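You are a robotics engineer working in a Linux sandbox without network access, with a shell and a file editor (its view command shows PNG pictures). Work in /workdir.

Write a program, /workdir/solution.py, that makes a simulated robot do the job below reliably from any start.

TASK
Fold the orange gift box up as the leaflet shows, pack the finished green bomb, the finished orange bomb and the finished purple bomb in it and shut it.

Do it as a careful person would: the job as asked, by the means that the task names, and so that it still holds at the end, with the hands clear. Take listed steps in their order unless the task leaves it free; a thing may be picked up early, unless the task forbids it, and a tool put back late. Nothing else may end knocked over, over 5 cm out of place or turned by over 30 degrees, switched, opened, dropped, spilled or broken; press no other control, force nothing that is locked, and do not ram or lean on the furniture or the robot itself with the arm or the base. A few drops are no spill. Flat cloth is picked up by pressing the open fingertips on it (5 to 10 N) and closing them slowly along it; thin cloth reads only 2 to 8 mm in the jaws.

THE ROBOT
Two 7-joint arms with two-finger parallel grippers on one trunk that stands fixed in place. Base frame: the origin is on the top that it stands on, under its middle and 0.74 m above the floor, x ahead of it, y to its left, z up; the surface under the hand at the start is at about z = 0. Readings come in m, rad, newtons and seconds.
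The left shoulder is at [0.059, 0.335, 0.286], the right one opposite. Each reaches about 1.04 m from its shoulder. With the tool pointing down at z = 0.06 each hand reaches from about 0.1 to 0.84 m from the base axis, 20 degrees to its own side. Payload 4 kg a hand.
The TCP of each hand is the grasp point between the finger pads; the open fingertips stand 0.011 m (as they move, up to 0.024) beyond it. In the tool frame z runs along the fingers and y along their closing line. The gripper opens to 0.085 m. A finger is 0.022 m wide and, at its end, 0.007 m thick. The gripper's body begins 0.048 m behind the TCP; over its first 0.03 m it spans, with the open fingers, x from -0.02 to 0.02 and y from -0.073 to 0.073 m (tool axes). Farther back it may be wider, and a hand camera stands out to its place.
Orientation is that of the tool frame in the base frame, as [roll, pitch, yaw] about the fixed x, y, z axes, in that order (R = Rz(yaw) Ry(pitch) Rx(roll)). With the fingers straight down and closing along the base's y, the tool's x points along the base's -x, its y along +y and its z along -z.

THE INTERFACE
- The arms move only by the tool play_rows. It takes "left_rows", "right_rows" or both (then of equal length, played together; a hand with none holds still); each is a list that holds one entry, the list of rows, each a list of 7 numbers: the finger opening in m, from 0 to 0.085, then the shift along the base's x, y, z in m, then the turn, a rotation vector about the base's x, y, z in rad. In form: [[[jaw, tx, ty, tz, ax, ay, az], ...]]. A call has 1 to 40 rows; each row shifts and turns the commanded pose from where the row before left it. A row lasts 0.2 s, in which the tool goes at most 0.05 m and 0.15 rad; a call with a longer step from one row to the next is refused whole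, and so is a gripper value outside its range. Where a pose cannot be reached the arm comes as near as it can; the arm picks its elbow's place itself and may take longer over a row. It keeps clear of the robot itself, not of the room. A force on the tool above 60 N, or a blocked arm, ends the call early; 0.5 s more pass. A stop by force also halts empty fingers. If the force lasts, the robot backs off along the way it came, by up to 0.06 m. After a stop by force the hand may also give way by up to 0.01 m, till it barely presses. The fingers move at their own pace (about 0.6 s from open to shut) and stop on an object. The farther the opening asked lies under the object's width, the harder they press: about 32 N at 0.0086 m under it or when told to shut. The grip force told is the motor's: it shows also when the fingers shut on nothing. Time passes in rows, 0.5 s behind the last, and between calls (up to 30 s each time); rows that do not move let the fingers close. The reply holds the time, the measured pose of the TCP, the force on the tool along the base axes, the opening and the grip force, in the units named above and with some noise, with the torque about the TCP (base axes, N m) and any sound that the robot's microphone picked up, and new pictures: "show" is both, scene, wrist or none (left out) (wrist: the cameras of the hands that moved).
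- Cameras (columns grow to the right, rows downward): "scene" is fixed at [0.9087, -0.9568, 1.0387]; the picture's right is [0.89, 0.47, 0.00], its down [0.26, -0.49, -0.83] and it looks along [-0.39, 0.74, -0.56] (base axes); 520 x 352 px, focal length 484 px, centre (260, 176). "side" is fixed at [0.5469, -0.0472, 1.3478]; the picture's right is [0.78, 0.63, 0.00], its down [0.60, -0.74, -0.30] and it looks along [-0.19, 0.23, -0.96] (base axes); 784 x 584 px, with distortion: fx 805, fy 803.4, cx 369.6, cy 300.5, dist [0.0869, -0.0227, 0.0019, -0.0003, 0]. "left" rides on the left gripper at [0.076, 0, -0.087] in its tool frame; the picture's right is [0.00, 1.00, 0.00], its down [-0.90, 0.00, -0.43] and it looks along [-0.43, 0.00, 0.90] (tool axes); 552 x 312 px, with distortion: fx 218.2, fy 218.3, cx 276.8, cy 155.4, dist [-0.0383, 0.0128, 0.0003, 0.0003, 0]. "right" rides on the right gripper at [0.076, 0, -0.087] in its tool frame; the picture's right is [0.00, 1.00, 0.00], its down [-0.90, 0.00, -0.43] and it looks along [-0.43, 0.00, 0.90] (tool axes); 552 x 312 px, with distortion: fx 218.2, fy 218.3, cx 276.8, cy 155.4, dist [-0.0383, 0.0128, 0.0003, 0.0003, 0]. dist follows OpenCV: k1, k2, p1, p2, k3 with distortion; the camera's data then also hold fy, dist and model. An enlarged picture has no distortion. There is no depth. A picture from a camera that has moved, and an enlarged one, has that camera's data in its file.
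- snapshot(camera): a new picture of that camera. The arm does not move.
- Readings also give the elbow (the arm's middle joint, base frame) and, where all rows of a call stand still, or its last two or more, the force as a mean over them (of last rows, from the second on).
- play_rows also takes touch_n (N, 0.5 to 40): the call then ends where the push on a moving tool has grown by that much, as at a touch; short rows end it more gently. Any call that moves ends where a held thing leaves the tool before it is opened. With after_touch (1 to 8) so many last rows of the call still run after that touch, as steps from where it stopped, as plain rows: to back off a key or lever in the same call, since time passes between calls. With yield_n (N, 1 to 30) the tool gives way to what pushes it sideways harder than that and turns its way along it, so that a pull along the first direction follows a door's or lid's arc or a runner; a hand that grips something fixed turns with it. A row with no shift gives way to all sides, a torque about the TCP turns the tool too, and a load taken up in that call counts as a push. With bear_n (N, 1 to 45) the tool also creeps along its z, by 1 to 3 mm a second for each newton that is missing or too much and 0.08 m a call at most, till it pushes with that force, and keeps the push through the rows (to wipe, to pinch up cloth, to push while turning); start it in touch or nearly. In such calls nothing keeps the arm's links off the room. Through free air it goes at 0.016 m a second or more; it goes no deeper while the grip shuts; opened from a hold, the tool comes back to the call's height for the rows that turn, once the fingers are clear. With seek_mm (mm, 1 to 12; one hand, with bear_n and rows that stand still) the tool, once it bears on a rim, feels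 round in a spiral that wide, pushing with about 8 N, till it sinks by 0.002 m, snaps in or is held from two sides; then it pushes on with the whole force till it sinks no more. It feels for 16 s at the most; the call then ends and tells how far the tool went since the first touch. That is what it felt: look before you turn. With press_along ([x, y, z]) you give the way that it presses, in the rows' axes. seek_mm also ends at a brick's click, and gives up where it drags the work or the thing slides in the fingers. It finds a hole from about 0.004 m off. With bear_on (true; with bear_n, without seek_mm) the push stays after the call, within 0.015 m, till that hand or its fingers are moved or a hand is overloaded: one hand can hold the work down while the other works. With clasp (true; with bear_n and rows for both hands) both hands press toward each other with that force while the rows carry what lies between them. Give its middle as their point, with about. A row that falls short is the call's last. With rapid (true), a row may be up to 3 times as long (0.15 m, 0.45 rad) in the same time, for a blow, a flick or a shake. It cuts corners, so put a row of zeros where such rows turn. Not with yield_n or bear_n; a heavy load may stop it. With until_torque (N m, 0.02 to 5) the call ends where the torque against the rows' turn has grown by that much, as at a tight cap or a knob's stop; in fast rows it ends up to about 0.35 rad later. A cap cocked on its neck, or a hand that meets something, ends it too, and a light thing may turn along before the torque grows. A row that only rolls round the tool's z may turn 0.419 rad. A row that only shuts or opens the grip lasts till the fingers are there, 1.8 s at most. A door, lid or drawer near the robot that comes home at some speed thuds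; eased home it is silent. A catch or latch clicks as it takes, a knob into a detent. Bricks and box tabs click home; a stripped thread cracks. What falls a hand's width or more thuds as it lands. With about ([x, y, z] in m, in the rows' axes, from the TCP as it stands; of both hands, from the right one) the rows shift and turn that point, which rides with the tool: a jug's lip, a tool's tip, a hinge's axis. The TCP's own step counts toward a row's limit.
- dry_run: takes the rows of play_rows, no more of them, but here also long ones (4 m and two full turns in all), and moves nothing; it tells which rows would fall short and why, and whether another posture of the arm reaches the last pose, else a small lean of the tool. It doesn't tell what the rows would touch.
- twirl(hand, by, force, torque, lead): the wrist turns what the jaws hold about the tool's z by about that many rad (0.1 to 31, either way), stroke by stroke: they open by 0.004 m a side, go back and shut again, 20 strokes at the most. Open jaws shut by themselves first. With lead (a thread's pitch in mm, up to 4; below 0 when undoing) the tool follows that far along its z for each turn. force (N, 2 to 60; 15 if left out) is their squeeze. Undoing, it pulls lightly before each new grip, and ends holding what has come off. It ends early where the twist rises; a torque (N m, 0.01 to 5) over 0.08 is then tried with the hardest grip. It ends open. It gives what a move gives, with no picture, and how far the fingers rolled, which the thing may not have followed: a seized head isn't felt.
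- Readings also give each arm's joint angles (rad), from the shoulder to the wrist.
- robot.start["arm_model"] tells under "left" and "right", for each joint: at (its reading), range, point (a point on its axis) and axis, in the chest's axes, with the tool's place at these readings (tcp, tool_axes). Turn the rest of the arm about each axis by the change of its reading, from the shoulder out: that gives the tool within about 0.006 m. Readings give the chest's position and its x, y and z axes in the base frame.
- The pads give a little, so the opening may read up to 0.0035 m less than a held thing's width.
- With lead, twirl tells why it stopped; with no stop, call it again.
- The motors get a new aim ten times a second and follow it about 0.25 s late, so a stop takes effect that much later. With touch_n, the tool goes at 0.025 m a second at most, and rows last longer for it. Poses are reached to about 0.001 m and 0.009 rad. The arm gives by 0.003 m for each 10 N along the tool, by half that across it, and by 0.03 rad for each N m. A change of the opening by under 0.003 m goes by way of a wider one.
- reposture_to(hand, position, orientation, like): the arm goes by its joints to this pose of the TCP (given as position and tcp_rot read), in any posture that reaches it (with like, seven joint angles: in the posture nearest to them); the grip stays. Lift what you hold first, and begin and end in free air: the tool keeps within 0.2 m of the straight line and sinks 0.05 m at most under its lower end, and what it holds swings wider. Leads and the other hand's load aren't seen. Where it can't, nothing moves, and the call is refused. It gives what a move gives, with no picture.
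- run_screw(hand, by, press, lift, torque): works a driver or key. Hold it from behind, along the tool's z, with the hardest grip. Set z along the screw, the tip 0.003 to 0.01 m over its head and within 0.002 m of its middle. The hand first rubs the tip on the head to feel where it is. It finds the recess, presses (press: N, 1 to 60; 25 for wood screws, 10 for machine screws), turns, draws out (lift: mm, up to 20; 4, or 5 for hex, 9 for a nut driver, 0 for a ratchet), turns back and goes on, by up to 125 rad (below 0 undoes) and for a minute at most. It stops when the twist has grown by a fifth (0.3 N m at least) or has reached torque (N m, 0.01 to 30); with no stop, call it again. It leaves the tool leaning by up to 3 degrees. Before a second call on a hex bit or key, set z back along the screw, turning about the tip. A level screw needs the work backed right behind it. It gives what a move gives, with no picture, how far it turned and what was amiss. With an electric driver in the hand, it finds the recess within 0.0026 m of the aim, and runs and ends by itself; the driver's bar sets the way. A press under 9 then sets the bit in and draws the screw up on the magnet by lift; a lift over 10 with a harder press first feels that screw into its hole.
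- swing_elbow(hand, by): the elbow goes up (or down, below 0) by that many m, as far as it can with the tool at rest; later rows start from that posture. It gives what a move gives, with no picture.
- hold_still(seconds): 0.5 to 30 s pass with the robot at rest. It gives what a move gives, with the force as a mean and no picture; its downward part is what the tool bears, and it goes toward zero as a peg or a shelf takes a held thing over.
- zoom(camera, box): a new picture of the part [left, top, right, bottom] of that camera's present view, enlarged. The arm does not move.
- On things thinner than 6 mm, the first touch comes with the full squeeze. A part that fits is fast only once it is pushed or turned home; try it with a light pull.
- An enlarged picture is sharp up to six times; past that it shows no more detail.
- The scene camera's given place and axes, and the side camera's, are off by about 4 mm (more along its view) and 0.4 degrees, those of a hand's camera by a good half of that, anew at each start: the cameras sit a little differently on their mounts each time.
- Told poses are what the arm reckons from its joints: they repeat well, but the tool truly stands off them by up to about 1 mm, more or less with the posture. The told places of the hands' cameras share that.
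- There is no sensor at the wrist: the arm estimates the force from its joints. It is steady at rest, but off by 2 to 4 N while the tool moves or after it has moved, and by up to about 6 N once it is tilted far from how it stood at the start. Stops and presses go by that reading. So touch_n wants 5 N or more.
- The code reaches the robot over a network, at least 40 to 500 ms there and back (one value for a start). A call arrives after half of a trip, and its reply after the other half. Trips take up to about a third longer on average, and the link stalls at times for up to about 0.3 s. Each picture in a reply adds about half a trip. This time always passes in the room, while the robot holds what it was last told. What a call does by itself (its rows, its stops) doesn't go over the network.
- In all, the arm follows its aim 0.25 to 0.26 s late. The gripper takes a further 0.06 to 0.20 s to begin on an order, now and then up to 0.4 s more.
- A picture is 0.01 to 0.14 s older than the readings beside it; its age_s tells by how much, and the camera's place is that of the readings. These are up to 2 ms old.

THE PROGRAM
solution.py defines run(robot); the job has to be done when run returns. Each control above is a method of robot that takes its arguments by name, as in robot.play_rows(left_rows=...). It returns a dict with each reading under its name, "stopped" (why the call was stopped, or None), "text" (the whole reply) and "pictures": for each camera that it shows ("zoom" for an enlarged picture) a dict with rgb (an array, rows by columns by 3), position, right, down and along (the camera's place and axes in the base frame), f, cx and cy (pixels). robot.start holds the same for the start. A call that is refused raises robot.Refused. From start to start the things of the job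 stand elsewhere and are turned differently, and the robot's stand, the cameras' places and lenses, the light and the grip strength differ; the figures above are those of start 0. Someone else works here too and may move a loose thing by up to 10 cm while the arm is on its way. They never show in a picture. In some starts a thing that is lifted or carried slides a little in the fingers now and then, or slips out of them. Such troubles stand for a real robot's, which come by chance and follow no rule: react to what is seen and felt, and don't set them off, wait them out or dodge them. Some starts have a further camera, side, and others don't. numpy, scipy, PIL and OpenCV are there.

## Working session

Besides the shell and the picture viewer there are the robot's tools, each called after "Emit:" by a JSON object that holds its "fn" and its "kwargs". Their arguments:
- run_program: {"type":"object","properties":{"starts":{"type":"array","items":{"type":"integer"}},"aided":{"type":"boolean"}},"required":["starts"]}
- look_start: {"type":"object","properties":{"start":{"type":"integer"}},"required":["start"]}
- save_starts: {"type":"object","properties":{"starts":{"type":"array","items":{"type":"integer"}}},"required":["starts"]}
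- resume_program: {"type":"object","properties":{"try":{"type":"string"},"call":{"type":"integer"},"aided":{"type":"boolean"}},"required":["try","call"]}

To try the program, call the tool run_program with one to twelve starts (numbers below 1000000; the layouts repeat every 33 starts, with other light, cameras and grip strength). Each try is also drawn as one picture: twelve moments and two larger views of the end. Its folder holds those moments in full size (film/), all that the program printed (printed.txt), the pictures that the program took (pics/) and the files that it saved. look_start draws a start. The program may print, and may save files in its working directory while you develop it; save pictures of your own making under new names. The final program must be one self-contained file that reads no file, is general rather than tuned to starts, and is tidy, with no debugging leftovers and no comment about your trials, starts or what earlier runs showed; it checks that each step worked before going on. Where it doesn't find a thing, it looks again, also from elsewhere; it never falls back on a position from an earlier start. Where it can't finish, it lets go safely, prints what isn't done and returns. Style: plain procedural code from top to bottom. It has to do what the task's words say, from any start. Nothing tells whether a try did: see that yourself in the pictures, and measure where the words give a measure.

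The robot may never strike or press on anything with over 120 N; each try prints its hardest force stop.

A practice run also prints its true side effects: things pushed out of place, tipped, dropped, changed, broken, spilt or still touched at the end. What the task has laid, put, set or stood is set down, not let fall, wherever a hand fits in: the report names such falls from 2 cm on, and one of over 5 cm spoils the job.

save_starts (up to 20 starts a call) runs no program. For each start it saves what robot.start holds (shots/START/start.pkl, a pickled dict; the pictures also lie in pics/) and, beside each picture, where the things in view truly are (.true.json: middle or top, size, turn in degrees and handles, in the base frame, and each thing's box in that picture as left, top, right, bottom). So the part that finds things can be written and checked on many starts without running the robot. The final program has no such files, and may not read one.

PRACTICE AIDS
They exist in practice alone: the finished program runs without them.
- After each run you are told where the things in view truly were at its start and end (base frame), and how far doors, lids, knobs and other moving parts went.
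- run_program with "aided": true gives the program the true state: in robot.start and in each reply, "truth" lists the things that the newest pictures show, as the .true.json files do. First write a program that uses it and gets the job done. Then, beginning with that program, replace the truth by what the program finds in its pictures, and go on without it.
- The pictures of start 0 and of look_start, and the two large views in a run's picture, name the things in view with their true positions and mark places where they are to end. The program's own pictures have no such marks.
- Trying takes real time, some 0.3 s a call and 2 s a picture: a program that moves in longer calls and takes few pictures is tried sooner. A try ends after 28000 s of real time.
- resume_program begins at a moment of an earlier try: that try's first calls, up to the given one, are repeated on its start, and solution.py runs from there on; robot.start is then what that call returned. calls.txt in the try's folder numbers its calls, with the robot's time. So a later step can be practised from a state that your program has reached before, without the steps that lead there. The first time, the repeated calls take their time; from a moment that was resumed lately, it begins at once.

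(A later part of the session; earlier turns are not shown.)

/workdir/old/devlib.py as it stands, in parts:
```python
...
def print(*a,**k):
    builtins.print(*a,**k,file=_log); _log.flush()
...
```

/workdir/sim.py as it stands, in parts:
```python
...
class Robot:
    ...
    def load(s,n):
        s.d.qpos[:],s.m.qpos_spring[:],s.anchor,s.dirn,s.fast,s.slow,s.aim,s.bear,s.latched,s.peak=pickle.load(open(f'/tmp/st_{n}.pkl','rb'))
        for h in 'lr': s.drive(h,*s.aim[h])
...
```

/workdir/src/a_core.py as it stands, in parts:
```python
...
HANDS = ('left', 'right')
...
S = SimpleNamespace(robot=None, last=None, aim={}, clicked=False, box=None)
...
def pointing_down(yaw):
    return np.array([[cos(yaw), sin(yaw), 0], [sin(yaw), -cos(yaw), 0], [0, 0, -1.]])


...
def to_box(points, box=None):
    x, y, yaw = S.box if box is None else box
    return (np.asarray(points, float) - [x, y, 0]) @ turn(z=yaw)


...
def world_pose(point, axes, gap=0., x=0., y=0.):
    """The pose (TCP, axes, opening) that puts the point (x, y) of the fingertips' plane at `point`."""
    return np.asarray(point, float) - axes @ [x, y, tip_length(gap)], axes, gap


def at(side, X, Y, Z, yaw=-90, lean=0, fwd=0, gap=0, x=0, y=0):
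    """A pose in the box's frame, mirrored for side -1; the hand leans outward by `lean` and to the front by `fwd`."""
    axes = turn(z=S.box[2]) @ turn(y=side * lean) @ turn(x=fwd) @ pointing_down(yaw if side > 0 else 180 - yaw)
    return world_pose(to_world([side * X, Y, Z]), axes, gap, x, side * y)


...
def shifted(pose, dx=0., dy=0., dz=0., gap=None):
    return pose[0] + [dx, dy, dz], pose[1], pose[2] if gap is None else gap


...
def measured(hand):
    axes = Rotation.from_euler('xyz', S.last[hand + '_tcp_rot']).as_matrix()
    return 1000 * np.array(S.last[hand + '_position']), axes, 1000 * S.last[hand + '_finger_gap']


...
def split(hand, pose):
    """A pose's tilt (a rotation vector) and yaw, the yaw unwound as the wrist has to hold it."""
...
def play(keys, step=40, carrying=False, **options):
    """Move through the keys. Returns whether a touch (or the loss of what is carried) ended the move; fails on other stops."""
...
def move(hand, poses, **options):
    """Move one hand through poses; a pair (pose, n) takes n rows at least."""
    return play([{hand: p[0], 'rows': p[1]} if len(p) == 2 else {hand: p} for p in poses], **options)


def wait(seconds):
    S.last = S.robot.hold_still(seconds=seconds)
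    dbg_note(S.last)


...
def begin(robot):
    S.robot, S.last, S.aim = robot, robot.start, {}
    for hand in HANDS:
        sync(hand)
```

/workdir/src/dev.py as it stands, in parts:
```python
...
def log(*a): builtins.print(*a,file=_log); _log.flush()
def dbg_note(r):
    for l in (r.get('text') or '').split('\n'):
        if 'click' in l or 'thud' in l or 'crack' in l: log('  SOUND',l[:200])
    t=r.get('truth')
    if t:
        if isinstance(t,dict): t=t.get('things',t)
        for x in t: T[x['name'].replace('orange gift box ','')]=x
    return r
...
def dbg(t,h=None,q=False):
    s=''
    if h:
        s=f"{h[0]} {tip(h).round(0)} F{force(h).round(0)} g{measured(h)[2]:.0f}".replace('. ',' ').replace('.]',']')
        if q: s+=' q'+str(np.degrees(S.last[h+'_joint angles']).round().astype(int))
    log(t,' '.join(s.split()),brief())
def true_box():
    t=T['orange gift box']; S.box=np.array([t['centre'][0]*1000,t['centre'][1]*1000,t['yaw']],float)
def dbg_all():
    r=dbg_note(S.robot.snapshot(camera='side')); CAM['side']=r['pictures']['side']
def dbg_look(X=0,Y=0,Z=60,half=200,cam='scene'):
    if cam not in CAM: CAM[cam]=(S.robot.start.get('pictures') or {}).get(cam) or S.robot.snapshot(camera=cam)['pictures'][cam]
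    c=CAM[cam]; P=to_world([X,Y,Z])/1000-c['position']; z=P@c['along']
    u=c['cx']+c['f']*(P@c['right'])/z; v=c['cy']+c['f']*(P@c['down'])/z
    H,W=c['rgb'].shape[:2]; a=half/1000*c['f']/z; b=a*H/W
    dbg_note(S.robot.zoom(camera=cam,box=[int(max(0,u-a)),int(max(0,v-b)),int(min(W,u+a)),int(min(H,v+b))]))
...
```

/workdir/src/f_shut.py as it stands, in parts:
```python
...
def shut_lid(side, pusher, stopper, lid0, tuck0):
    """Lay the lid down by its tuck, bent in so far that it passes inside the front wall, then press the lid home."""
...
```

```bash
cd /workdir; cat src/dev.py; cat mk.sh; cat e9.py; cat t4.py t5.py t6.py; cat last.sh
```

```text
# ---- development only
import builtins
np.set_printoptions(precision=1,suppress=True,linewidth=200)
_log=open('log.txt','w'); T={}; ONLY=[]; CAM={}
def log(*a): builtins.print(*a,file=_log); _log.flush()
def dbg_note(r):
    for l in (r.get('text') or '').split('\n'):
        if 'click' in l or 'thud' in l or 'crack' in l: log('  SOUND',l[:200])
    t=r.get('truth')
    if t:
        if isinstance(t,dict): t=t.get('things',t)
        for x in t: T[x['name'].replace('orange gift box ','')]=x
    return r
def dbg_stop(why):
    if 'changed by' not in why or 'other arm' in why: log('  STOP',why[:200], [l for l in S.last['text'].split('\n') if 'short' in l][0][:300] if 'reach' in why else '')
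def A(): return {''.join(w[0] for w in k.split()).upper():v['now'] for k,v in T.items() if 'now' in v and (not ONLY or ''.join(w[0] for w in k.split()).upper() in ONLY)}
def brief():
    if 'orange gift box' not in T: return ''
    b=T['orange gift box']
    return f"[{b['centre'][0]*1000:.0f} {b['centre'][1]*1000:.0f} {b['yaw']:.0f}"+(f" t{b['tilt']}" if b['tilt'] else '')+'] '+' '.join(f'{k}={v:.0f}' for k,v in sorted(A().items()) if abs(v)>1.5)
def dbg(t,h=None,q=False):
    s=''
    if h:
        s=f"{h[0]} {tip(h).round(0)} F{force(h).round(0)} g{measured(h)[2]:.0f}".replace('. ',' ').replace('.]',']')
        if q: s+=' q'+str(np.degrees(S.last[h+'_joint angles']).round().astype(int))
    log(t,' '.join(s.split()),brief())
def true_box():
    t=T['orange gift box']; S.box=np.array([t['centre'][0]*1000,t['centre'][1]*1000,t['yaw']],float)
def dbg_all():
    r=dbg_note(S.robot.snapshot(camera='side')); CAM['side']=r['pictures']['side']
def dbg_look(X=0,Y=0,Z=60,half=200,cam='scene'):
    if cam not in CAM: CAM[cam]=(S.robot.start.get('pictures') or {}).get(cam) or S.robot.snapshot(camera=cam)['pictures'][cam]
    c=CAM[cam]; P=to_world([X,Y,Z])/1000-c['position']; z=P@c['along']
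    u=c['cx']+c['f']*(P@c['right'])/z; v=c['cy']+c['f']*(P@c['down'])/z
    H,W=c['rgb'].shape[:2]; a=half/1000*c['f']/z; b=a*H/W
    dbg_note(S.robot.zoom(camera=cam,box=[int(max(0,u-a)),int(max(0,v-b)),int(min(W,u+a)),int(min(H,v+b))]))
def dbg_view(*a,**k): pass
def dbg_save(n): pass
LOCAL=False
#!/bin/bash
# development build: sources + dev helpers + experiment
cat src/[a-y]_*.py src/dev.py "$@" > solution.py; python3 -m py_compile solution.py
def inside(side,hand,X,gap,lean,Y=3):
    p=at(-side,X,Y,0,lean=lean,fwd=16,gap=gap); move(hand,[backed(p,100 if tip(hand)[2]>60 else 20)]); hold_down(hand,p,42); dbg('hold',hand); dbg_all(); true_box()
def run(robot):
    begin(robot); dbg_note(robot.start); S.box=np.array([344,-185.5,91.]); L,R=HANDS
    play([{L:at(1,230,80,250),R:at(-1,35,-130,220)}])
    crease_walls(1,L,R); dbg_all(); true_box()
    play([{R:at(-1,160,-100,200),L:at(1,100,100,200,0,20)},{R:shifted(holding(1,175),dz=130),L:at(1,200,200,200)}]); hold_down(R,holding(1,175),42); dbg('hold',R,1)
    raise_back_wall(1,L); dbg_all(); true_box(); dbg_save('bw')
    raise_front_wall(1,L); dbg_all(); true_box(); dbg_save('fw'); dbg_look()
    move(L,[at(1,200,-110,50,lean=48,fwd=15)]); dbg('out',L,1)
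    let_up(R); move(R,[at(-1,175,-10,30,lean=25,fwd=15,gap=50),at(-1,175,-30,100,lean=25,fwd=15,gap=50)]); inside(1,R,20,66,0)
    fold_ear(1,L,1); true_box(); fold_ear(1,L,-1); dbg_save('ears'); dbg_look(100,0,50,150)
    let_up(R,16); move(R,[backed(S.aim[R],90)]); play([{R:at(-1,185,-25,100,lean=30,fwd=16),L:at(1,185,-25,110,lean=20,fwd=16)}]); inside(-1,L,20,66,0)
    fold_ear(-1,R,1); true_box(); fold_ear(-1,R,-1); dbg_save('ears4'); dbg_look(0,0,50,150); dbg_all(); true_box()
    move(R,[at(-1,240,-20,40,lean=20)]); let_up(L,25); inside(-1,L,36,16,4)
    roll_side(-1,R); dbg_all(); dbg('end'); dbg_look(0,0,50,150)
    let_up(L,16); move(L,[backed(S.aim[L],90),at(1,200,-30,120,fwd=10)]); inside(1,R,36,16,4)
    roll_side(1,L); dbg_all(); dbg('end'); dbg_look(0,0,50,150); dbg_save('rolled')
SIM=dict(box=(350,-191,91),rest={k:90 for k in 'FW BW RFE RBE LFE LBE ROW RWT RIW LOW LWT LIW'.split()})
def run(robot):
    begin(robot); dbg_note(robot.start); L,R=HANDS; S.box=np.array([350,-191,91.]); dbg_all(); true_box()
    for k in list(T):
        if 'outer' in k or 'inner' in k or 'top' in k or 'ear' in k: T.pop(k)
    play([{L:at(1,220,-80,200),R:at(-1,220,-80,200)}])
    hold_floor(1,R,22,50); dbg_all(); true_box(); fold_wing(1,L)
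    leave_floor(R); move(R,[at(-1,200,-40,130,lean=30)])
    hold_floor(-1,L,22,50); dbg_all(); true_box(); fold_wing(-1,R); leave_floor(L); dbg_all(); true_box(); dbg_save('wings'); dbg_look(0,0,80,170)
    move(L,[at(1,160,-90,130,lean=15,fwd=16),at(1,190,-20,130,yaw=0,lean=21,gap=76)]); hold_side_wall(1,L); dbg_all(); true_box()
    shut_lid(-1,R); let_up(L,30); dbg_all(); dbg('end'); dbg_look(0,0,50,150)
SIM=dict(box=(351,-193,91),rest={**{k:90 for k in 'FW BW RFE RBE LFE LBE ROW RWT RIW LOW LWT LIW'.split()},'RLW':98,'LLW':98})
def run(robot):
    begin(robot); dbg_note(robot.start); L,R=HANDS; S.box=np.array([351,-193,91.]); ONLY.extend('BW FW L TF RLW LLW'.split())
    if LOCAL: play([{L:at(1,220,-80,200),R:at(-1,220,-80,200)}]); hold_floor(-1,L,22,50)
    S.aim[R]=S.aim[R][:2]+(0,); S.aim[L]=S.aim[L][:2]+(50,)
    crease_tuck(-1,R); leave_floor(L); dbg_all(); true_box(); dbg('free'); dbg_look(0,0,80,170)
    move(L,[at(1,160,-90,130,lean=15,fwd=16),at(1,190,-20,130,yaw=0,lean=21,gap=76)]); hold_side_wall(1,L); dbg_all(); true_box()
    shut_lid(-1,R,A().get('L',0),A()['TF']); let_up(L,30); wait(10); dbg_all(); dbg('end'); dbg_look(0,0,50,150)
SIM=dict(box=(352,-194,91),mu=.6,rest={**{k:90 for k in 'FW BW RFE RBE LFE LBE ROW RWT RIW LOW LWT LIW'.split()},'RLW':98,'LLW':98,'L':-25,'TF':45,'BW':87})
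def run(robot):
    begin(robot); dbg_note(robot.start); L,R=HANDS; S.box=np.array([352,-194,91.]); ONLY.extend('BW FW L TF'.split())
    play([{L:at(1,220,-60,200),R:at(-1,220,-60,200)}]); dbg_all(); true_box()
    shut_lid(1,L,R,-28,45); wait(10); dbg_all(); dbg('end'); dbg_look(0,0,50,150)
#!/bin/bash
r=$(ls -d runs/* | tail -1); echo $r; cat $r/log.txt 2>/dev/null | tail -${N:-100} | cut -c1-${W:-600}; grep -A12 Traceback $r/printed.txt | tail -8
rm -f v/a.png; ls $r/pics/*${P:-zoom}.png 2>/dev/null| grep -v /000_ | tail -${M:-12} > /tmp/pl; [ -s /tmp/pl ] && python3 mont.py v/a.png ${1:-3} ${2:-1} $(cat /tmp/pl)
true
```

```bash
cd /workdir; cat sim.py loc.py; cat vis.py maps.py lay.py; cat shots/7/pics/000_scene.true.json | head -c 3000; ls shots/7 shots/7/pics
```

```text
"""Local replica: box blank + two floating 2F-85 hands, with the robot's play_rows interface."""
import mujoco, numpy as np, cv2, pickle
from scipy.spatial.transform import Rotation as Rot
from scipy.spatial import ConvexHull
meshes={}
def f(v,k=1e-3): return ' '.join(f'{x*k:.6g}' for x in np.ravel(v))
def mesh(name,pts,extra=''):
    meshes[name]=np.array(pts,float); return f'<geom name="{name}" type="mesh" mesh="{name}" {extra}/>'
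def box(name,lo,hi,extra=''):
    lo,hi=np.array(lo,float),np.array(hi,float)
    return f'<geom name="{name}" type="box" pos="{f((lo+hi)/2)}" size="{f(abs(hi-lo)/2)}" {extra}/>'
CARD='class="card"'; HINGES={}
def panel(name,org,par,axis,L,shape,kids=''):
    o=np.array([*org,0.]); HINGES[name]=.4*L/208
    if len(shape)==2: g=box(name,np.array([*shape[0],-1.25])-o,np.array([*shape[1],1.25])-o,CARD)
    else: g=mesh(name,[np.array([*p,z])-o for p in shape for z in(-1.25,1.25)],CARD)
    return f'<body name="{name}" pos="{f(o-[*par,0])}"><joint name="{name}" axis="{f(axis,1)}" stiffness="{HINGES[name]}" damping=".004" armature="2e-5"/>{g}{kids}</body>'
def blank():
    b=''
    def ears(t,n): return ''.join(panel(c+n+'E',(s*104,t*51),(0,t*51),(0,-s,0),63,[(s*x,t*y) for x,y in((104,54),(151.5,54),(151.5,102),(130,117),(104,117))]) for s,c in((1,'R'),(-1,'L')))
    b+=panel('FW',(0,-51),(0,0),(-1,0,0),208,[(-104,-119),(104,-51)],ears(-1,'F'))
    w=''.join(panel(c+'LW',(s*96.3,119.2),(0,119.2),(0,-s,0),91,[(s*x,y) for x,y in((96.3,123),(104,123),(128,129),(148,146),(158,165),(158,193),(99,214),(96.3,214))]) for s,c in((1,'R'),(-1,'L')))
    tk=panel('TF',(0,218.1),(0,119.2),(1,0,0),188,[(s*x,y) for s in(1,-1) for x,y in((94,218.1),(94,260),(87.5,275.5),(72,282))])
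    b+=panel('BW',(0,51),(0,0),(1,0,0),208,[(-104,51),(104,119.2)],ears(1,'B')+panel('L',(0,119.2),(0,51),(1,0,0),197,[(-98.5,119.2),(98.5,218.1)],w+tk))
    for s,c in((1,'R'),(-1,'L')):
        i=panel(c+'IW',(s*181.4,0),(s*175.5,0),(0,-s,0),98,[(s*181.4,49),(s*181.4,-49),(s*248.5,46),(s*248.5,-46)])
        b+=panel(c+'OW',(s*107,0),(0,0),(0,-s,0),105,[(s*107,-52.5),(s*175.5,52.5)],panel(c+'WT',(s*175.5,0),(s*107,0),(0,-s,0),105,[(s*175.5,-49),(s*181.4,49)],i))
    return box('base',(-107,-51,-1.25),(107,51,1.25),CARD)+b
def hand(h):
    Z=138.5; H='class="hand"'; o=''; eq=''
    def prism(n,yz,org,w,e=H): return mesh(n,[(x,s*(y-org[0]),z-org[1]) for y,z in yz for x in(-w,w)],e)
    for s,c in((1,'+'),(-1,'-')):
        n=h+c; J=f'axis="{s} 0 0" damping=".05" armature=".003"'
        fo=(50.2,104.9)
        o+=f'<body pos="{f((0,s*13.2,60.9-Z))}"><joint name="{n}a" range="-5 {np.degrees(th(0))}" solreflimit=".004 1" solimplimit=".99 .999 .001" {J}/>'+prism(n+'link',[(9,65),(17,57),(54,101),(46,109)],(13.2,60.9),19.5)
        o+=f'<body pos="{f((0,s*37,44))}"><joint name="{n}b" {J}/>'+box(n+'pad',(-11,s*(42.7-fo[0]),111.9-fo[1]),(11,s*(49.7-fo[0]),149.4-fo[1]),'class="hand" friction=".45"')
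        o+=prism(n+'fol',[(49.7,143),(55.5,142),(57,122),(70.7,107),(73,98),(68,93),(47,100),(49.7,112)],fo,10.5)+'</body></body>'
        o+=f'<body pos="{f((0,s*30.6,54.9-Z))}"><joint name="{n}c" {J}/>'+prism(n+'drv',[(26,49),(26,61),(68,57),(66,44)],(30.6,54.9),12)+prism(n+'cpl',[(56,51),(68,48),(73,100),(63,100)],(30.6,54.9),9)+'</body>'
        eq+=f'<joint joint1="{n}b" joint2="{n}a" polycoef="0 -1 0 0 0" solref=".004 1" solimp=".99 .999 .001"/><joint joint1="{n}c" joint2="{n}a" solref=".004 1" solimp=".99 .999 .001"/>'
    eq+=f'<joint joint1="{h}-a" joint2="{h}+a" solref=".004 1" solimp=".99 .999 .001"/>'
    a=lambda v:24-v
    o+=box(h+'palm',(-20,-38,a(115)),(20,38,a(72+16)),H)+mesh(h+'body',[(39*np.cos(t),39*np.sin(t),z) for t in np.arange(10)*.6283 for z in(a(110),a(340))],H)
    o+=box(h+'cube',(-55,-17,a(145)),(-20,17,a(105)),H)+box(h+'cam',(62,-15,a(140)),(98,15,a(103)),H)+box(h+'vis',(38,-48,a(195)),(75,48,a(150)),H)
    j=''.join(f'<joint name="{h}{k}" type="slide" axis="{ax}" stiffness="2600" damping="90"/>' for k,ax in zip('xyz',('1 0 0','0 1 0','0 0 1')))
    return f'<body name="{h}" gravcomp="1"><inertial pos="0 0 0" mass="1" diaginertia=".005 .005 .005"/>{j}<joint name="{h}r" type="ball" stiffness="33" damping="1"/>{o}</body>',eq
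def build(mu):
    meshes['bomb']=np.array([(np.sqrt(784-z*z)*np.cos(t),np.sqrt(784-z*z)*np.sin(t),z-2) for z in(-24,-15,-5,5,15,23,27.5) for t in np.arange(14)*.4488])
    hl,el=hand('l'); hr,er=hand('r'); b=blank()
    bombs=''.join(f'<body name="bomb{i}" pos="{-1-i*.1} 0 .026"><freejoint/><geom name="bomb{i}" type="mesh" mesh="bomb" mass=".045" contype="8" conaffinity="15"/></body>' for i in range(3))
    xml=f'''<mujoco><option timestep=".002" integrator="implicitfast" cone="elliptic" impratio="10" noslip_iterations="3"><flag multiccd="enable"/></option>
<default><geom solref=".005 1" solimp=".95 .99 .0005"/><default class="card"><geom density="220" friction="{mu}" contype="1" conaffinity="15"/></default><default class="hand"><geom priority="1" density="30" friction=".45" contype="2" conaffinity="13"/></default></default>
<asset>{''.join(f'<mesh name="{n}" vertex="{f(v)}"/>' for n,v in meshes.items())}</asset>
<worldbody><geom name="table" type="plane" size="2 2 .1" friction="{mu}" contype="4" conaffinity="11"/><body name="base" pos="0 0 .00125"><freejoint/>{b}</body>{hl}{hr}{bombs}</worldbody><equality>{el}{er}</equality>
<actuator><position name="l" joint="l+a" kp="12" kv=".2" forcerange="-3.6 3.6"/><position name="r" joint="r+a" kp="12" kv=".2" forcerange="-3.6 3.6"/></actuator></mujoco>'''
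    return mujoco.MjModel.from_xml_string(xml)
def th(g): return np.arcsin(37/57.49)-np.arcsin((g*500-5.7)/57.49)
def gp(t): return (57.49*np.sin(np.arcsin(37/57.49)-t)+5.7)/500
NAMES=dict(FW='front wall',BW='back wall',L='lid',TF='tuck flap',**{c+k:n+' '+v for c,n in(('R','right'),('L','left')) for k,v in dict(FE='front ear',BE='back ear',LW='lid wing',OW='outer wall',WT='wall top',IW='inner wall').items()})
class Robot:
    class Refused(Exception): pass
    def __init__(s,box=(344,-185.5,91),rest=None,mu=.5,state=None,gain=.55,packed=False):
        s.m=m=build(mu); s.d=d=mujoco.MjData(m); s.gain=gain; s.seen={}; s.frames=[]; s.bear={}
        d.qpos[:2]=np.array(box[:2])/1000; d.qpos[3:7]=Rot.from_euler('z',box[2],degrees=True).as_quat(scalar_first=True)
        s.adr=np.array([m.joint(n).qposadr[0] for n in HINGES]); n=len(s.adr); s.anchor=np.zeros(n); s.dirn=np.zeros(n); s.fast=np.zeros(n); s.slow=np.zeros(n); s.latched=set(); s.peak=np.full(n,.175); s.jid=[m.joint(k).id for k in HINGES]; s.k=np.array(list(HINGES.values()))
        for k,v in (rest or {}).items():
            i=list(HINGES).index(k); s.fast[i]=d.qpos[s.adr[i]]=np.radians(v); s.dirn[i]=np.sign(v); s.peak[i]=abs(s.fast[i])/.58+.175
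            if k[1:]=='IW' and v==90: s.latched.add(k[0])
        m.qpos_spring[s.adr]=s.fast
        if packed:
            for i,X in enumerate((-59,0,59)):
                a=m.body(f'bomb{i}').jntadr[0]; a=m.jnt_qposadr[a]; d.qpos[a:a+3]=np.array([*box[:2],0])/1000+Rot.from_euler('z',box[2],degrees=True).apply([X/1000,.006,.0286])
        s.aim={h:[np.array([.35,y,.35]),Rot.from_matrix([[1,0,0],[0,-1,0],[0,0,-1]]),0.] for h,y in(('l',.3),('r',-.5))}
        for h in 'lr':
            s.drive(h,*s.aim[h]); a=m.joint(h+'x').qposadr[0]; d.qpos[a:a+7]=m.qpos_spring[a:a+7]
        if state: s.load(state)
        s.advance(.3); s.start=s.reply(); s.start['pictures']={}
    def save(s,n): pickle.dump((s.d.qpos,s.m.qpos_spring,s.anchor,s.dirn,s.fast,s.slow,s.aim,s.bear,s.latched,s.peak),open(f'/tmp/st_{n}.pkl','wb'))
    def load(s,n):
        s.d.qpos[:],s.m.qpos_spring[:],s.anchor,s.dirn,s.fast,s.slow,s.aim,s.bear,s.latched,s.peak=pickle.load(open(f'/tmp/st_{n}.pkl','rb'))
        for h in 'lr': s.drive(h,*s.aim[h])
    def drive(s,h,p,R,g):
        a=s.m.joint(h+'x').qposadr[0]; s.m.qpos_spring[a:a+3]=p; s.m.qpos_spring[a+3:a+7]=R.as_quat(scalar_first=True); s.d.ctrl['lr'.index(h)]=th(g)+(.3 if g<.0003 else 0)
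    def pose(s,h):
        a=s.m.joint(h+'x').qposadr[0]; q=s.d.qpos; return q[a:a+3].copy(),Rot.from_quat(q[a+3:a+7],scalar_first=True)
    def force(s,h):
        a=s.m.joint(h+'x').qposadr[0]; v=s.m.joint(h+'x').dofadr[0]; return 2600*(s.d.qpos[a:a+3]-s.m.qpos_spring[a:a+3])+90*s.d.qvel[v:v+3]
    def advance(s,t):
        m,d=s.m,s.d
        for _ in range(round(t/.02)):
            mujoco.mj_step(m,d,10); q=d.qpos[s.adr]; r=s.fast+s.slow; e=q-r; y=np.radians(10)
            rev=(e*s.dirn<-np.radians(8))|((s.dirn==0)&(abs(e)>y)); s.anchor[rev]=r[rev]; s.fast[rev]=r[rev]; s.slow[rev]=0; s.dirn[rev]=np.sign(e[rev])
            over=np.maximum((q-s.anchor)*s.dirn-y,0); s.fast=s.anchor+s.dirn*np.maximum((s.fast-s.anchor)*s.dirn,s.gain*over)
            s.slow+=s.dirn*np.maximum(s.anchor*s.dirn+(s.gain+.11)*over-(s.fast+s.slow)*s.dirn,0)*.02/12
            m.qpos_spring[s.adr]=s.fast+s.slow; s.peak=np.maximum(s.peak,abs(q)); m.jnt_stiffness[s.jid]=s.k*np.maximum(.95,.6/(.45*s.peak+.55*y))
            for c in 'RL':
                i=[list(HINGES).index(c+k) for k in('OW','WT','IW')]
                if c not in s.latched and abs(np.degrees(q[i].sum())-270)<4 and abs(np.degrees(q[i[0]])-90)<6: s.latched.add(c)
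                if c in s.latched: m.qpos_spring[s.adr[i]]=np.pi/2; m.jnt_stiffness[[m.joint(c+k).id for k in('OW','WT','IW')]]=3
        F=np.zeros(6); now={}
        for i in range(d.ncon):
            a,b=sorted(m.geom(g).name for g in d.contact[i].geom)
            if 'table' in(a,b) and a[0] not in 'lr': continue
            mujoco.mj_contactForce(m,d,i,F); now[a+':'+b]=now.get(a+':'+b,0)+F[0]
        for k,v in now.items(): s.seen[k]=max(s.seen.get(k,0),v)
    def contacts(s):
        o=' '.join(f'{k}={v:.0f}' for k,v in s.seen.items() if v>.5); s.seen={}; return o
    def reply(s,stopped=None):
        r=dict(stopped=stopped,text='',clock=s.d.time); d=s.d
        for h in('left','right'):
            p,R=s.pose(h[0]); r.update({h+'_position':p,h+'_tcp_rot':R.as_euler('xyz'),h+'_contact_force':s.force(h[0]),h+'_finger_gap':max(0,gp(d.joint(h[0]+'+a').qpos[0])),h+'_joint angles':[0]*7,h+'_grip_force':d.actuator(h[0]).force[0]/.114})
        M=d.body('base').xmat.reshape(3,3)
        r['truth']=[dict(name='orange gift box',centre=d.qpos[:3].copy(),yaw=np.degrees(np.arctan2(M[1,0],M[0,0])),tilt=int(np.degrees(np.arccos(min(1,M[2,2])))))]+[dict(name=NAMES[n],now=np.degrees(d.qpos[a])) for n,a in zip(HINGES,s.adr)]
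        return r
    def play_rows(s,left_rows=None,right_rows=None,touch_n=None,bear_n=None,bear_on=False,press_along=None,**kw):
        rows={h:r[0] for h,r in(('l',left_rows),('r',right_rows)) if r}; F0={h:s.force(h) for h in rows}; stop=None
        for h in 'lr':
            if h in rows: s.bear.pop(h,None)
            elif h not in s.bear: s.aim[h][:2]=s.pose(h); s.drive(h,*s.aim[h])
        for i in range(len(next(iter(rows.values())))):
            for k in range(10):
                for h in rows:
                    r=rows[h][i]; a=s.aim[h]; assert np.linalg.norm(r[1:4])<=.0501 and np.linalg.norm(r[4:])<=.1501
                    a[0]=a[0]+np.array(r[1:4])/10; a[1]=Rot.from_rotvec(np.array(r[4:])/10)*a[1]; a[2]+=np.clip((r[0]-a[2])/(10-k),-.0028,.0028)
                    if bear_n: u=np.array(press_along,float); a[0]=a[0]+u*np.clip(bear_n+s.force(h)@u,-20,20)*2e-5
                    s.drive(h,*a)
                    D=1000*np.linalg.norm(a[0]-.3095*a[1].as_matrix()[:,2]-[.06,.33 if h=='l' else -.33,.286])
                    if D<250 or D>700: s.seen['!REACH'+h]=min(D,s.seen.get('!REACH'+h,999))
                s.advance(.02)
                for h in rows:
                    if np.linalg.norm(s.force(h))>60: stop='the force passed its limit'
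                    if touch_n and np.linalg.norm(s.force(h)-F0[h])>touch_n: stop='force changed by'
                if stop: break
            if stop: break
        if stop:
            for h in rows: s.aim[h][:2]=s.pose(h); s.drive(h,*s.aim[h])
        else:
            for h in rows: s.aim[h][2]=rows[h][-1][0]; s.drive(h,*s.aim[h])
        if bear_on: s.bear.update({h:1 for h in rows})
        s.advance(.5); return s.reply(stop)
    def hold_still(s,seconds): s.advance(seconds); return s.reply()
    def draw(s,centre,half,az,el,size=300):
        m,d=s.m,s.d; az,el=np.radians([az,el]); v=np.array([np.cos(az)*np.cos(el),np.sin(az)*np.cos(el),np.sin(el)]); r=np.array([-np.sin(az),np.cos(az),0]); u=np.cross(v,r)
        B=np.array([r,-u,v]); im=np.full((size,size,3),235,np.uint8); zb=np.full((size,size),-9e9); k=size/2/half; gy,gx=np.mgrid[:size,:size]
        for g in range(1,m.ngeom):
            z=m.geom_size[g]; n=m.geom(g).name
            if m.geom_type[g]==7: i=m.geom_dataid[g]; P=m.mesh_vert[m.mesh_vertadr[i]:][:m.mesh_vertnum[i]]
            elif m.geom_type[g]==5: P=np.array([(z[0]*np.cos(t),z[0]*np.sin(t),e*z[1]) for t in np.arange(12)*.5236 for e in(1,-1)])
            else: P=np.array([(a,b,c) for a in(1,-1) for b in(1,-1) for c in(1,-1)])*z
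            Q=((P@d.geom_xmat[g].reshape(3,3).T+d.geom_xpos[g])*1000-centre)@B.T*k+[size/2,size/2,0]
            col=np.array((200,120,90) if n[0]=='l' else (90,170,90) if n[0]=='r' else (160,60,160) if 'bomb' in n else (40,130,240) if n[-1] not in 'E' and n[1:]!='LW' else (40,200,240)); H=ConvexHull(Q)
            for t,e in zip(H.simplices,H.equations):
                if e[2]<.02: continue
                M=cv2.fillConvexPoly(np.zeros((size,size),np.uint8),(Q[t,:2]*16).astype(np.int32),1,shift=4)>0
                zz=np.minimum(-(e[0]*gx[M]+e[1]*gy[M]+e[3])/e[2],Q[t,2].max()); ok=zz>zb[M]; yy,xx=gy[M][ok],gx[M][ok]; zb[yy,xx]=zz[ok]; im[yy,xx]=col*(.65+.35*(e[:3]@[.3,-.6,.74]))
        im[(abs(np.diff(zb,axis=0,append=-9e9))>6*k)|(abs(np.diff(zb,axis=1,append=-9e9))>6*k)]=30
        return im
"""usage: python3 loc.py exp.py  - runs an experiment on the local replica; exp may define SIM=dict(...)"""
import sys,glob,time,sim,numpy as np,cv2
from mont import mont
def load(exp):
    G={}; exec(''.join(open(f).read() for f in sorted(glob.glob('src/[a-y]_*.py'))+['src/dev.py',exp]),G); G['LOCAL']=True
    S=G['S']; ims=[]; labs=[]; G['IMS']=ims,labs; lab=['']
    def log(*a):
        if G.get('QUIET'): return
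        c=S.robot.contacts(); lab[0]=str(a[0]); print(*a,'|',c) if not G.get('NOCON') else print(*a)
    def look(X=0,Y=0,Z=60,half=200,cam=None,az=-60,el=25):
        if not G.get('QUIET'): ims.append(S.robot.draw(G['to_world']([X,Y,Z]),half,S.box[2]+az,el)); labs.append(lab[0])
    G.update(log=log,dbg_look=look,dbg_view=look,dbg_all=lambda:None,dbg_save=lambda n:S.robot.save(n)); return G
if __name__=='__main__':
    G=load(sys.argv[1]); t=time.time()
    try:
        if 'local' in G: G['local'](sim)
        else: G['run'](sim.Robot(**G.get('SIM',{})))
    finally:
        ims,labs=G['IMS']; print('sim %.0fs real %.0fs'%(G['S'].robot.d.time,time.time()-t))
        if ims: mont(ims,'v/b.png',min(5,len(ims)),1,labs)
import numpy as np, cv2, json, glob
def load(f):
    c=json.load(open(f.replace('.png','.json')))
    for k in ('position','right','down','along'): c[k]=np.array(c[k])
    c['rgb']=cv2.imread(f)[:,:,::-1].copy(); return c
def proj(c,P):
    P=np.asarray(P)-c['position']; z=P@c['along']
    x=P@c['right']/z; y=P@c['down']/z
    if 'dist' in c:
        k1,k2,p1,p2,k3=c['dist']; r=x*x+y*y; s=1+k1*r+k2*r*r+k3*r**3
        x,y=x*s+2*p1*x*y+p2*(r+2*x*x),y*s+p1*(r+2*y*y)+2*p2*x*y
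    return np.stack([c['cx']+c['f']*x,c['cy']+c.get('fy',c['f'])*y],-1)
def rect(c,o,yaw,xr,yr,res,z=0.0025):
    X,Y=np.meshgrid(np.arange(xr[0],xr[1],res),np.arange(yr[1],yr[0],-res))
    cs,sn=np.cos(yaw),np.sin(yaw)
    P=np.stack([o[0]+cs*X-sn*Y,o[1]+sn*X+cs*Y,np.full_like(X,z)],-1)
    uv=proj(c,P).astype(np.float32)-.5
    return cv2.remap(c['rgb'],uv[...,0],uv[...,1],cv2.INTER_CUBIC)
import numpy as np,cv2,json
from vis import *
from mont import mont
ims=[]
res=.004
for s in range(33):
    c=load(f'shots/{s}/pics/000_side.png')
    # picture: up = +x, left = +y
    im=rect(c,(0,0),-np.pi/2,(-.72,.62),(-.2,.66),res,z=0)[:,:,::-1].copy()
    im=np.clip(im*(150/np.percentile(im,80)),0,255).astype(np.uint8)
    px=lambda x,y:(int((-y+.72)/res),int((.66-x)/res))
    for p,r in (((0,0),.05),((.06,.33),.046),((.06,-.33),.046)): cv2.circle(im,px(*p),int(r/res),(0,255,0),1)
    for x in (.3,.4,.5): cv2.line(im,px(x,.72),px(x,.66),(255,255,0),1); cv2.line(im,px(x,-.62),px(x,-.56),(255,255,0),1)
    ims.append(im)
mont(ims,'v/maps.png',6,1,[str(i) for i in range(33)])
import json,sys,glob,pickle
for s in range(40):
    d={}
    for f in glob.glob(f'shots/{s}/pics/*.true.json'):
        for t in json.load(open(f))['things']:
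            t.pop('box',None); d[t['name']]=t
    st=pickle.load(open(f'shots/{s}/start.pkl','rb'))
    b=d.get('orange gift box',{}); g=d.get('gift board',{})
    print(s,b.get('centre'),b.get('size'),b.get('yaw'),'board',g.get('centre'),g.get('yaw'),[d.get(f'finished {c} bomb',{}).get('centre') for c in ('green','orange','purple')],list(st['pictures'])[3:],st['arm_model']['left']['point'][0],st['chest position'], [k for k in d if 'box' not in k and 'bomb' not in k and 'board' not in k])
{"time_s": 0.0, "things": [{"name": "orange gift box", "centre": [0.344, -0.185, 0.001], "size": [0.214, 0.102, 0.002], "yaw": 91.0, "tilt": 0, "foot_top_z": [0.0, 0.003], "box": [177, 171, 265, 246]}, {"name": "finished green bomb", "centre": [0.198, 0.213, 0.038], "size": [0.056, 0.056, 0.052], "yaw": -178.0, "tilt": 0, "foot_top_z": [0.012, 0.064], "box": [387, 284, 424, 322]}, {"name": "orange gift box inside", "top": [0.34, -0.185, 0.003], "size": [0.172, 0.076], "yaw": 91.0}, {"name": "finished orange bomb", "centre": [0.185, 0.124, 0.038], "size": [0.056, 0.056, 0.052], "yaw": 160.0, "tilt": 0, "foot_top_z": [0.012, 0.064], "box": [359, 245, 392, 281]}, {"name": "finished purple bomb", "centre": [0.173, 0.035, 0.038], "size": [0.056, 0.056, 0.052], "yaw": 177.0, "tilt": 0, "foot_top_z": [0.012, 0.064], "box": [334, 214, 366, 246]}, {"name": "orange gift box front wall", "centre": [0.429, -0.184, 0.001], "moves": "turns", "axis": [0.01, -1.0, 0.0], "pivot": [0.395, -0.185, 0.001], "now": 0.0, "shut_open": [90.0, 0.0], "box": [147, 185, 218, 258]}, {"name": "orange gift box left front ear", "centre": [0.429, -0.311, 0.001], "handles": [[0.426, -0.328, 0.001]], "moves": "turns", "axis": [-1.0, -0.01, 0.0], "pivot": [0.431, -0.288, 0.001], "now": -0.0, "shut_open": [90.0, 0.0], "box":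 [145, 175, 175, 195]}, {"name": "orange gift box left outer wall", "centre": [0.346, -0.327, 0.001], "moves": "turns", "axis": [-1.0, -0.01, 0.0], "pivot": [0.345, -0.292, 0.001], "now": -0.0, "shut_open": [90.0, 0.0], "box": [165, 158, 218, 185]}, {"name": "orange gift box back wall", "centre": [0.258, -0.187, 0.001], "moves": "turns", "axis": [-0.01, 1.0, 0.0], "pivot": [0.292, -0.186, 0.001], "now": -0.0, "shut_open": [90.0, 0.0], "box": [219, 166, 294, 227]}, {"name": "orange gift box right front ear", "centre": [0.426, -0.057, 0.001], "handles": [[0.422, -0.041, 0.001]], "moves": "turns", "axis": [1.0, 0.01, 0.0], "pivot": [0.428, -0.08, 0.001], "now": -0.0, "shut_open": [90.0, 0.0], "box": [185, 245, 226, 271]}, {"name": "orange gift box left wall top", "centre": [0.346, -0.364, 0.001], "moves": "turns", "axis": [-1.0, -0.01, 0.0], "pivot": [0.346, -0.361, 0.001], "now": -0.0, "shut_open": [90.0, 0.0], "box": [166, 157, 202, 168]}, {"name": "orange gift box left back ear", "centre": [0.262, -0.313, 0.001], "handles": [[0.266, -0.33, 0.001]], "moves": "turns", "axis": [-1.0, -0.01, 0.0], "pivot": [0.259, -0.291, 0.001], "now": 0.0, "shut_open": [90.0, 0.0], "box": [214, 158, 239, 172]}, {"name": "orange gift box right outer wall", "centre": [0.342, -0.044, 0.001], "moves": "turns", "axis": [1.0, 0.01, 0.0], "pivot": [0.342, -0.078, 0.001], "now": -0.0, "shut_open": [90.0, 0.0], "box": [218, 228, 284, 270]}, {"name": "orange gift box right inner wall", "centre": [0.341, 0.029, 0.001], "handles": [[0.34, 0.056, 0.001]], "moves": "turns", "axis": [1.0, 0.01, 0.0], "pivot": [0.341, -0.004, 0.001], "now": -0.0, "shut_open": [90.0, 0.0], "box": [237, 252, 302, 297shots/7:
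pics
start.pkl

shots/7/pics:
000_left.json
000_left.png
000_left.true.json
000_right.json
000_right.png
000_right.true.json
000_scene.json
000_scene.png
000_scene.true.json
000_side.json
000_side.png
000_side.true.json
```

View /workdir/v/maps.png

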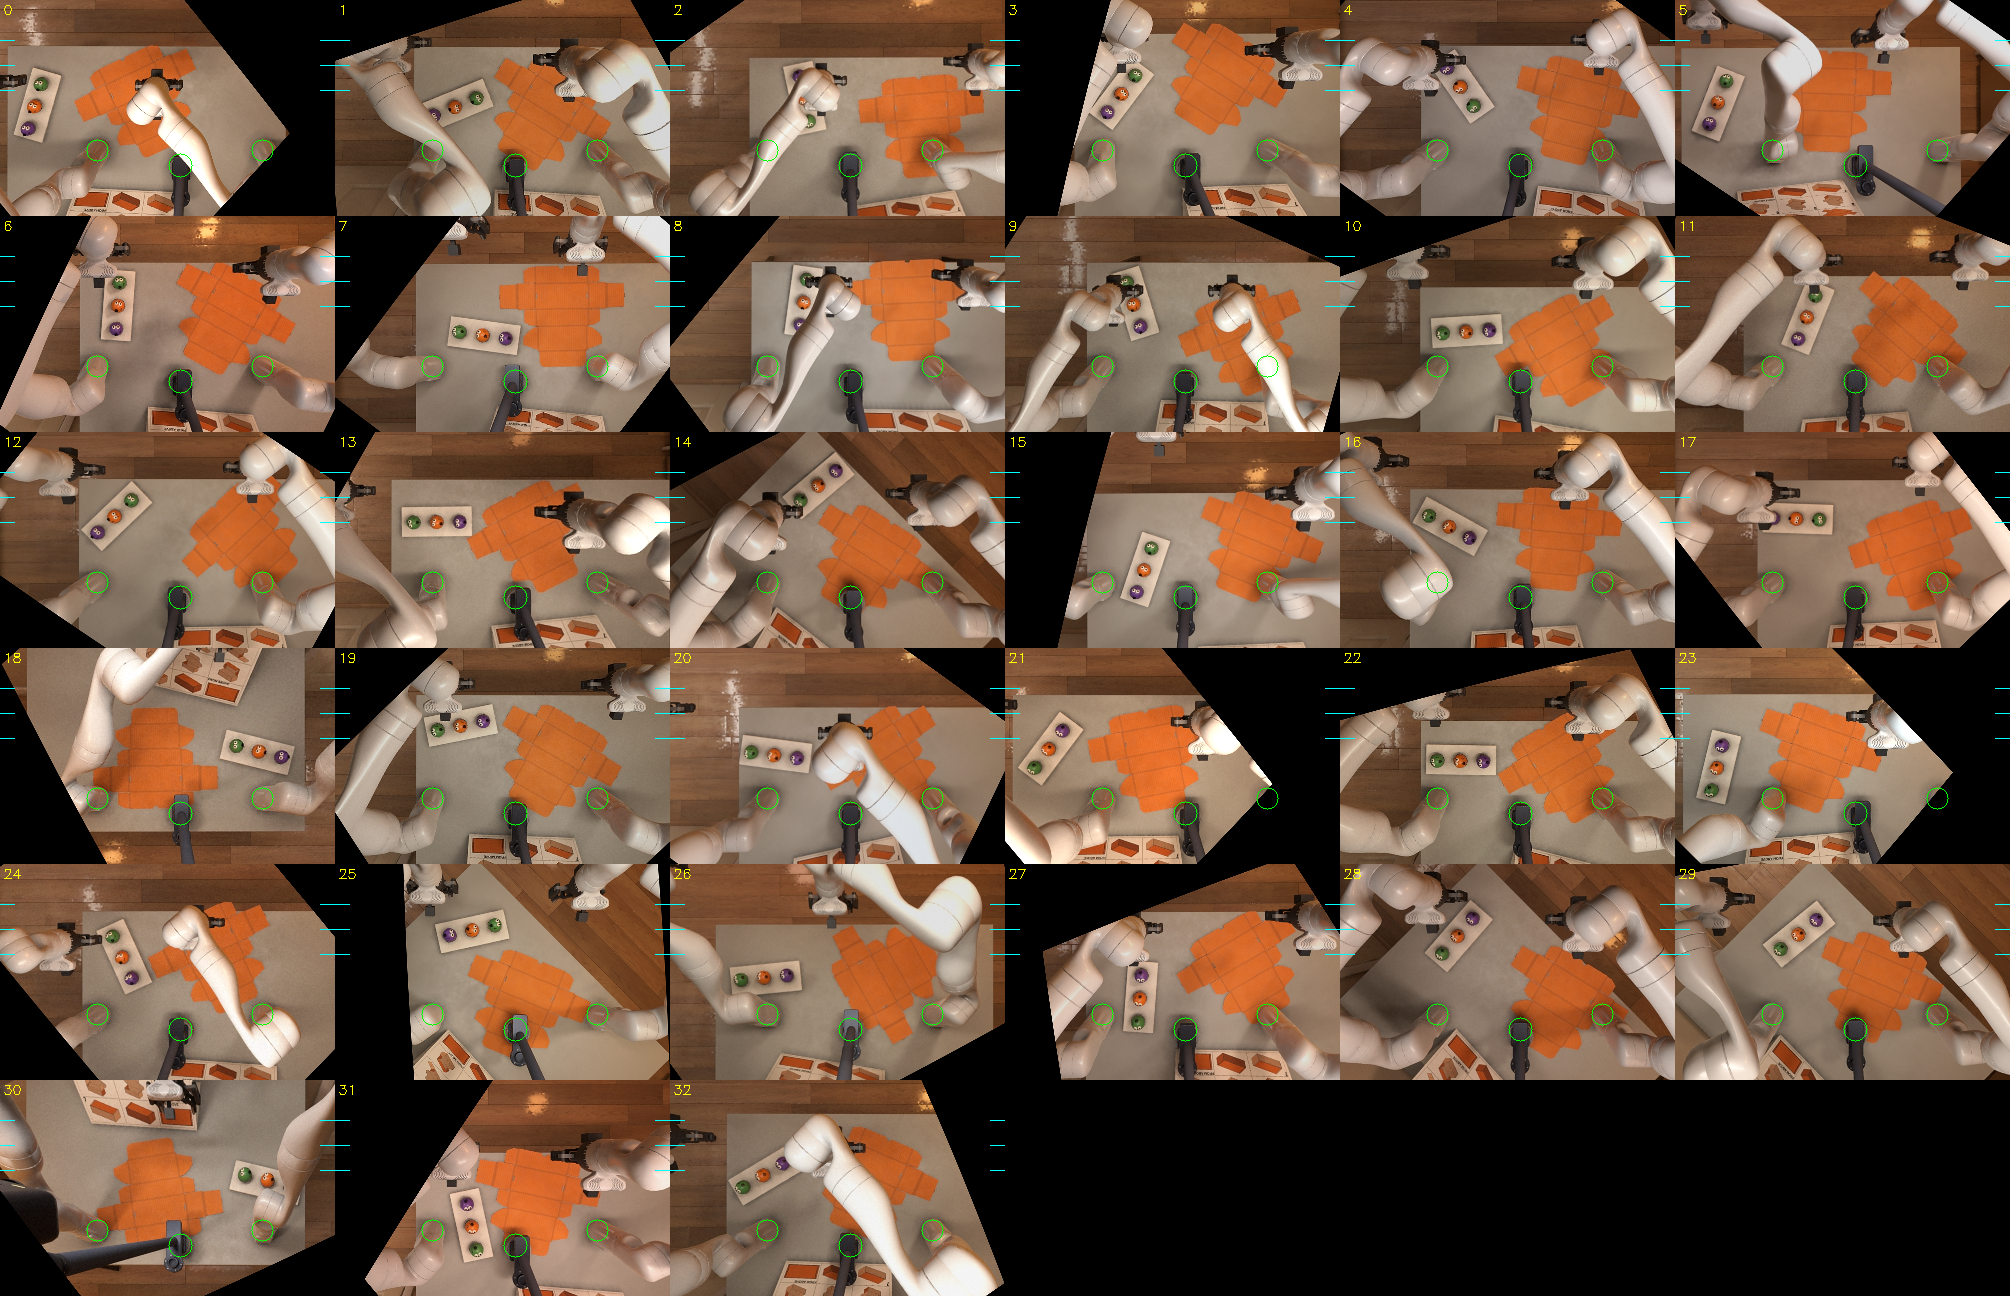

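```bash
cd /workdir; python3 - <<'E'
import json,glob
for s in range(33):
    d={}
    for f in glob.glob(f'shots/{s}/pics/*.true.json'):
        for t in json.load(open(f))['things']: d[t['name']]=t
    g=d.get('gift board',{}); b=d['orange gift box']
    print(s,[round(1000*v) for v in b['centre'][:2]],b['yaw'],'board',[round(1000*v) for v in g.get('centre',[0,0])[:2]],g.get('yaw'),[[round(1000*v) for v in d[k]['centre'][:2]] for k in (f'finished {c} bomb' for c in ('green','orange','purple')) if k in d], set(tuple(d[k]['size']) for k in d if 'bomb' in k)-{(.056,.056,.052)}, [k for k in d if 'box' not in k and 'bomb' not in k and 'board' not in k])
E
cat > t7.py <<'E'
def pick(hand,p,yaw,z):
    down=lambda h,g:world_pose([p[0],p[1],h],pointing_down(yaw),g)
    move(hand,[down(200,80),down(110,80)]); dbg_note(S.robot.snapshot(camera=hand))
    move(hand,[down(z,80),(down(z,60),3)]); dbg('at',hand)
    for g in (57,56,55.3,54.6,54,53.4,52.8):
        move(hand,[(shifted(S.aim[hand],gap=g),3)]); log(g,round(measured(hand)[2],2),S.last[hand+'_grip_force'])
        if S.last[hand+'_grip_force']>3.5: break
    move(hand,[(shifted(S.aim[hand],dz=15),3),shifted(S.aim[hand],dz=110)],carrying=True); log('lifted',round(measured(hand)[2],2),S.last[hand+'_grip_force']); bombs()
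    return g
def bombs():
    log(' '.join(f"{k.split()[1]} {to_box(1000*np.array(v['centre'])).round(0)} t{v['tilt']}" for k,v in T.items() if 'bomb' in k))
def run(robot):
    begin(robot); dbg_note(robot.start); L,R=HANDS; S.box=np.array([352,-194,91.]); ONLY.extend('BW FW L TF RLW LLW'.split())
    play([{L:world_pose([380,480,300],pointing_down(10)),R:at(-1,0,-100,260)}]); dbg_all(); true_box()
    for c,side in (('green',1),('orange',-1),('purple',0)):
        p=1000*np.array(T[f'finished {c} bomb']['centre'])
        g=pick(R,p,S.box[2]-90+30,12+22)
        yaw=-90 if side else -90+25
        put=lambda Y,Z,gap=g:at(1,side*15,Y,Z,yaw=yaw,gap=gap)
        move(R,[put(-110,145),put(-8,135),put(-3,60)],carrying=True); dbg('over',R)
        move(R,[(put(-3,25),6)],carrying=True); dbg('down',R); bombs()
        move(R,[(put(-3,25,g+6),3),put(-8,135,g+6)]); dbg('up',R); bombs()
        if side:
            push=lambda X,Z:at(side,X,0,Z,y=7)
            move(R,[push(-25,135),push(-25,16),(push(35,16),10),push(25,16),push(0,135)]); dbg('pushed',R); bombs()
        move(R,[at(1,0,-110,160)]); dbg_all(); bombs(); dbg_look(0,0,60,130,'side')
    play([{L:at(1,220,-60,200),R:at(-1,220,-60,200)}]); dbg_all(); true_box()
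    shut_lid(1,L,R,-28,45); wait(10); dbg_all(); dbg('end'); bombs(); dbg_look(0,0,50,150)
E
./mk.sh t7.py
```

```text
0 [319, 187] 115.0 board [0, 0] None [[327, 549], [240, 574], [154, 599]] set() []
1 [263, -156] 58.0 board [242, 231] 22.0 [[276, 148], [242, 231], [208, 314]] set() []
2 [229, -287] 95.0 board [264, 177] -78.0 [[176, 159], [264, 177], [352, 196]] set() []
3 [397, -177] 58.0 board [285, 259] 53.0 [[357, 205], [285, 259], [213, 314]] set() []
4 [291, -233] 76.0 board [313, 231] -55.0 [[239, 179], [313, 231], [386, 283]] set() []
5 [339, 110] 88.0 board [249, 551] 68.0 [[333, 518], [249, 551], [166, 584]] set() []
6 [310, -227] 61.0 board [303, 245] 86.0 [[393, 239], [303, 245], [213, 252]] set() []
7 [344, -185] 91.0 board [0, 0] None [[198, 213], [185, 124], [173, 35]] set() []
8 [363, -229] 93.0 board [319, 190] 82.0 [[409, 178], [319, 190], [230, 202]] set() []
9 [231, -212] 112.0 board [313, 204] 107.0 [[399, 231], [313, 204], [227, 177]] set() []
10 [182, -135] 119.0 board [202, 212] -176.0 [[196, 302], [202, 212], [207, 122]] set() []
11 [246, -229] 49.0 board [262, 190] 68.0 [[345, 156], [262, 190], [178, 223]] set() []
12 [285, -223] 134.0 board [327, 245] 44.0 [[389, 180], [327, 245], [264, 310]] set() []
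13 [309, -44] 117.0 board [307, 317] -179.0 [[306, 407], [307, 317], [308, 227]] set() []
14 [204, -101] 58.0 board [451, 131] -140.0 [[392, 200], [451, 131], [509, 63]] set() []
15 [275, -306] 68.0 board [0, 0] None [[204, 135], [119, 164], [34, 193]] set() []
16 [305, -148] 85.0 board [276, 286] 152.0 [[319, 365], [276, 286], [233, 207]] set() []
17 [243, -214] 109.0 board [321, 233] -2.0 [[318, 143], [321, 233], [324, 323]] set() []
18 [138, 99] -89.0 board [241, -305] 166.0 [[263, -218], [241, -305], [219, -392]] set() []
19 [272, -184] 61.0 board [354, 220] -169.0 [[336, 308], [354, 220], [371, 132]] set() []
20 [262, -105] 122.0 board [239, 299] 173.0 [[251, 388], [239, 299], [228, 210]] set() []
21 [296, 146] 101.0 board [261, 543] -127.0 [[189, 597], [261, 543], [333, 489]] set() []
22 [247, -147] 120.0 board [220, 236] 179.0 [[221, 326], [220, 236], [219, 146]] set() []
23 [290, 143] 70.0 board [184, 553] -103.0 [[96, 574], [184, 553], [271, 532]] set() []
24 [352, -108] 115.0 board [294, 227] 115.0 [[375, 265], [294, 227], [212, 190]] set() []
25 [168, -54] 68.0 board [395, 175] 13.0 [[414, 87], [395, 175], [375, 263]] set() []
26 [182, -82] -151.0 board [204, 344] -174.0 [[195, 433], [204, 344], [213, 254]] set() []
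27 [312, -199] 120.0 board [140, 179] -94.0 [[50, 186], [140, 179], [230, 173]] set() []
28 [175, -195] 59.0 board [380, 246] -131.0 [[312, 305], [380, 246], [449, 188]] set() []
29 [231, -112] 67.0 board [380, 220] -141.0 [[323, 290], [380, 220], [437, 151]] set() []
30 [141, 80] -81.0 board [0, 0] None [[270, -258], [249, -346], [229, -433]] set() []
31 [252, -91] 78.0 board [0, 0] None [[-2, 159], [86, 178], [174, 196]] set() []
32 [316, -106] 67.0 board [279, 338] -149.0 [[232, 415], [279, 338], [325, 261]] set() []
```

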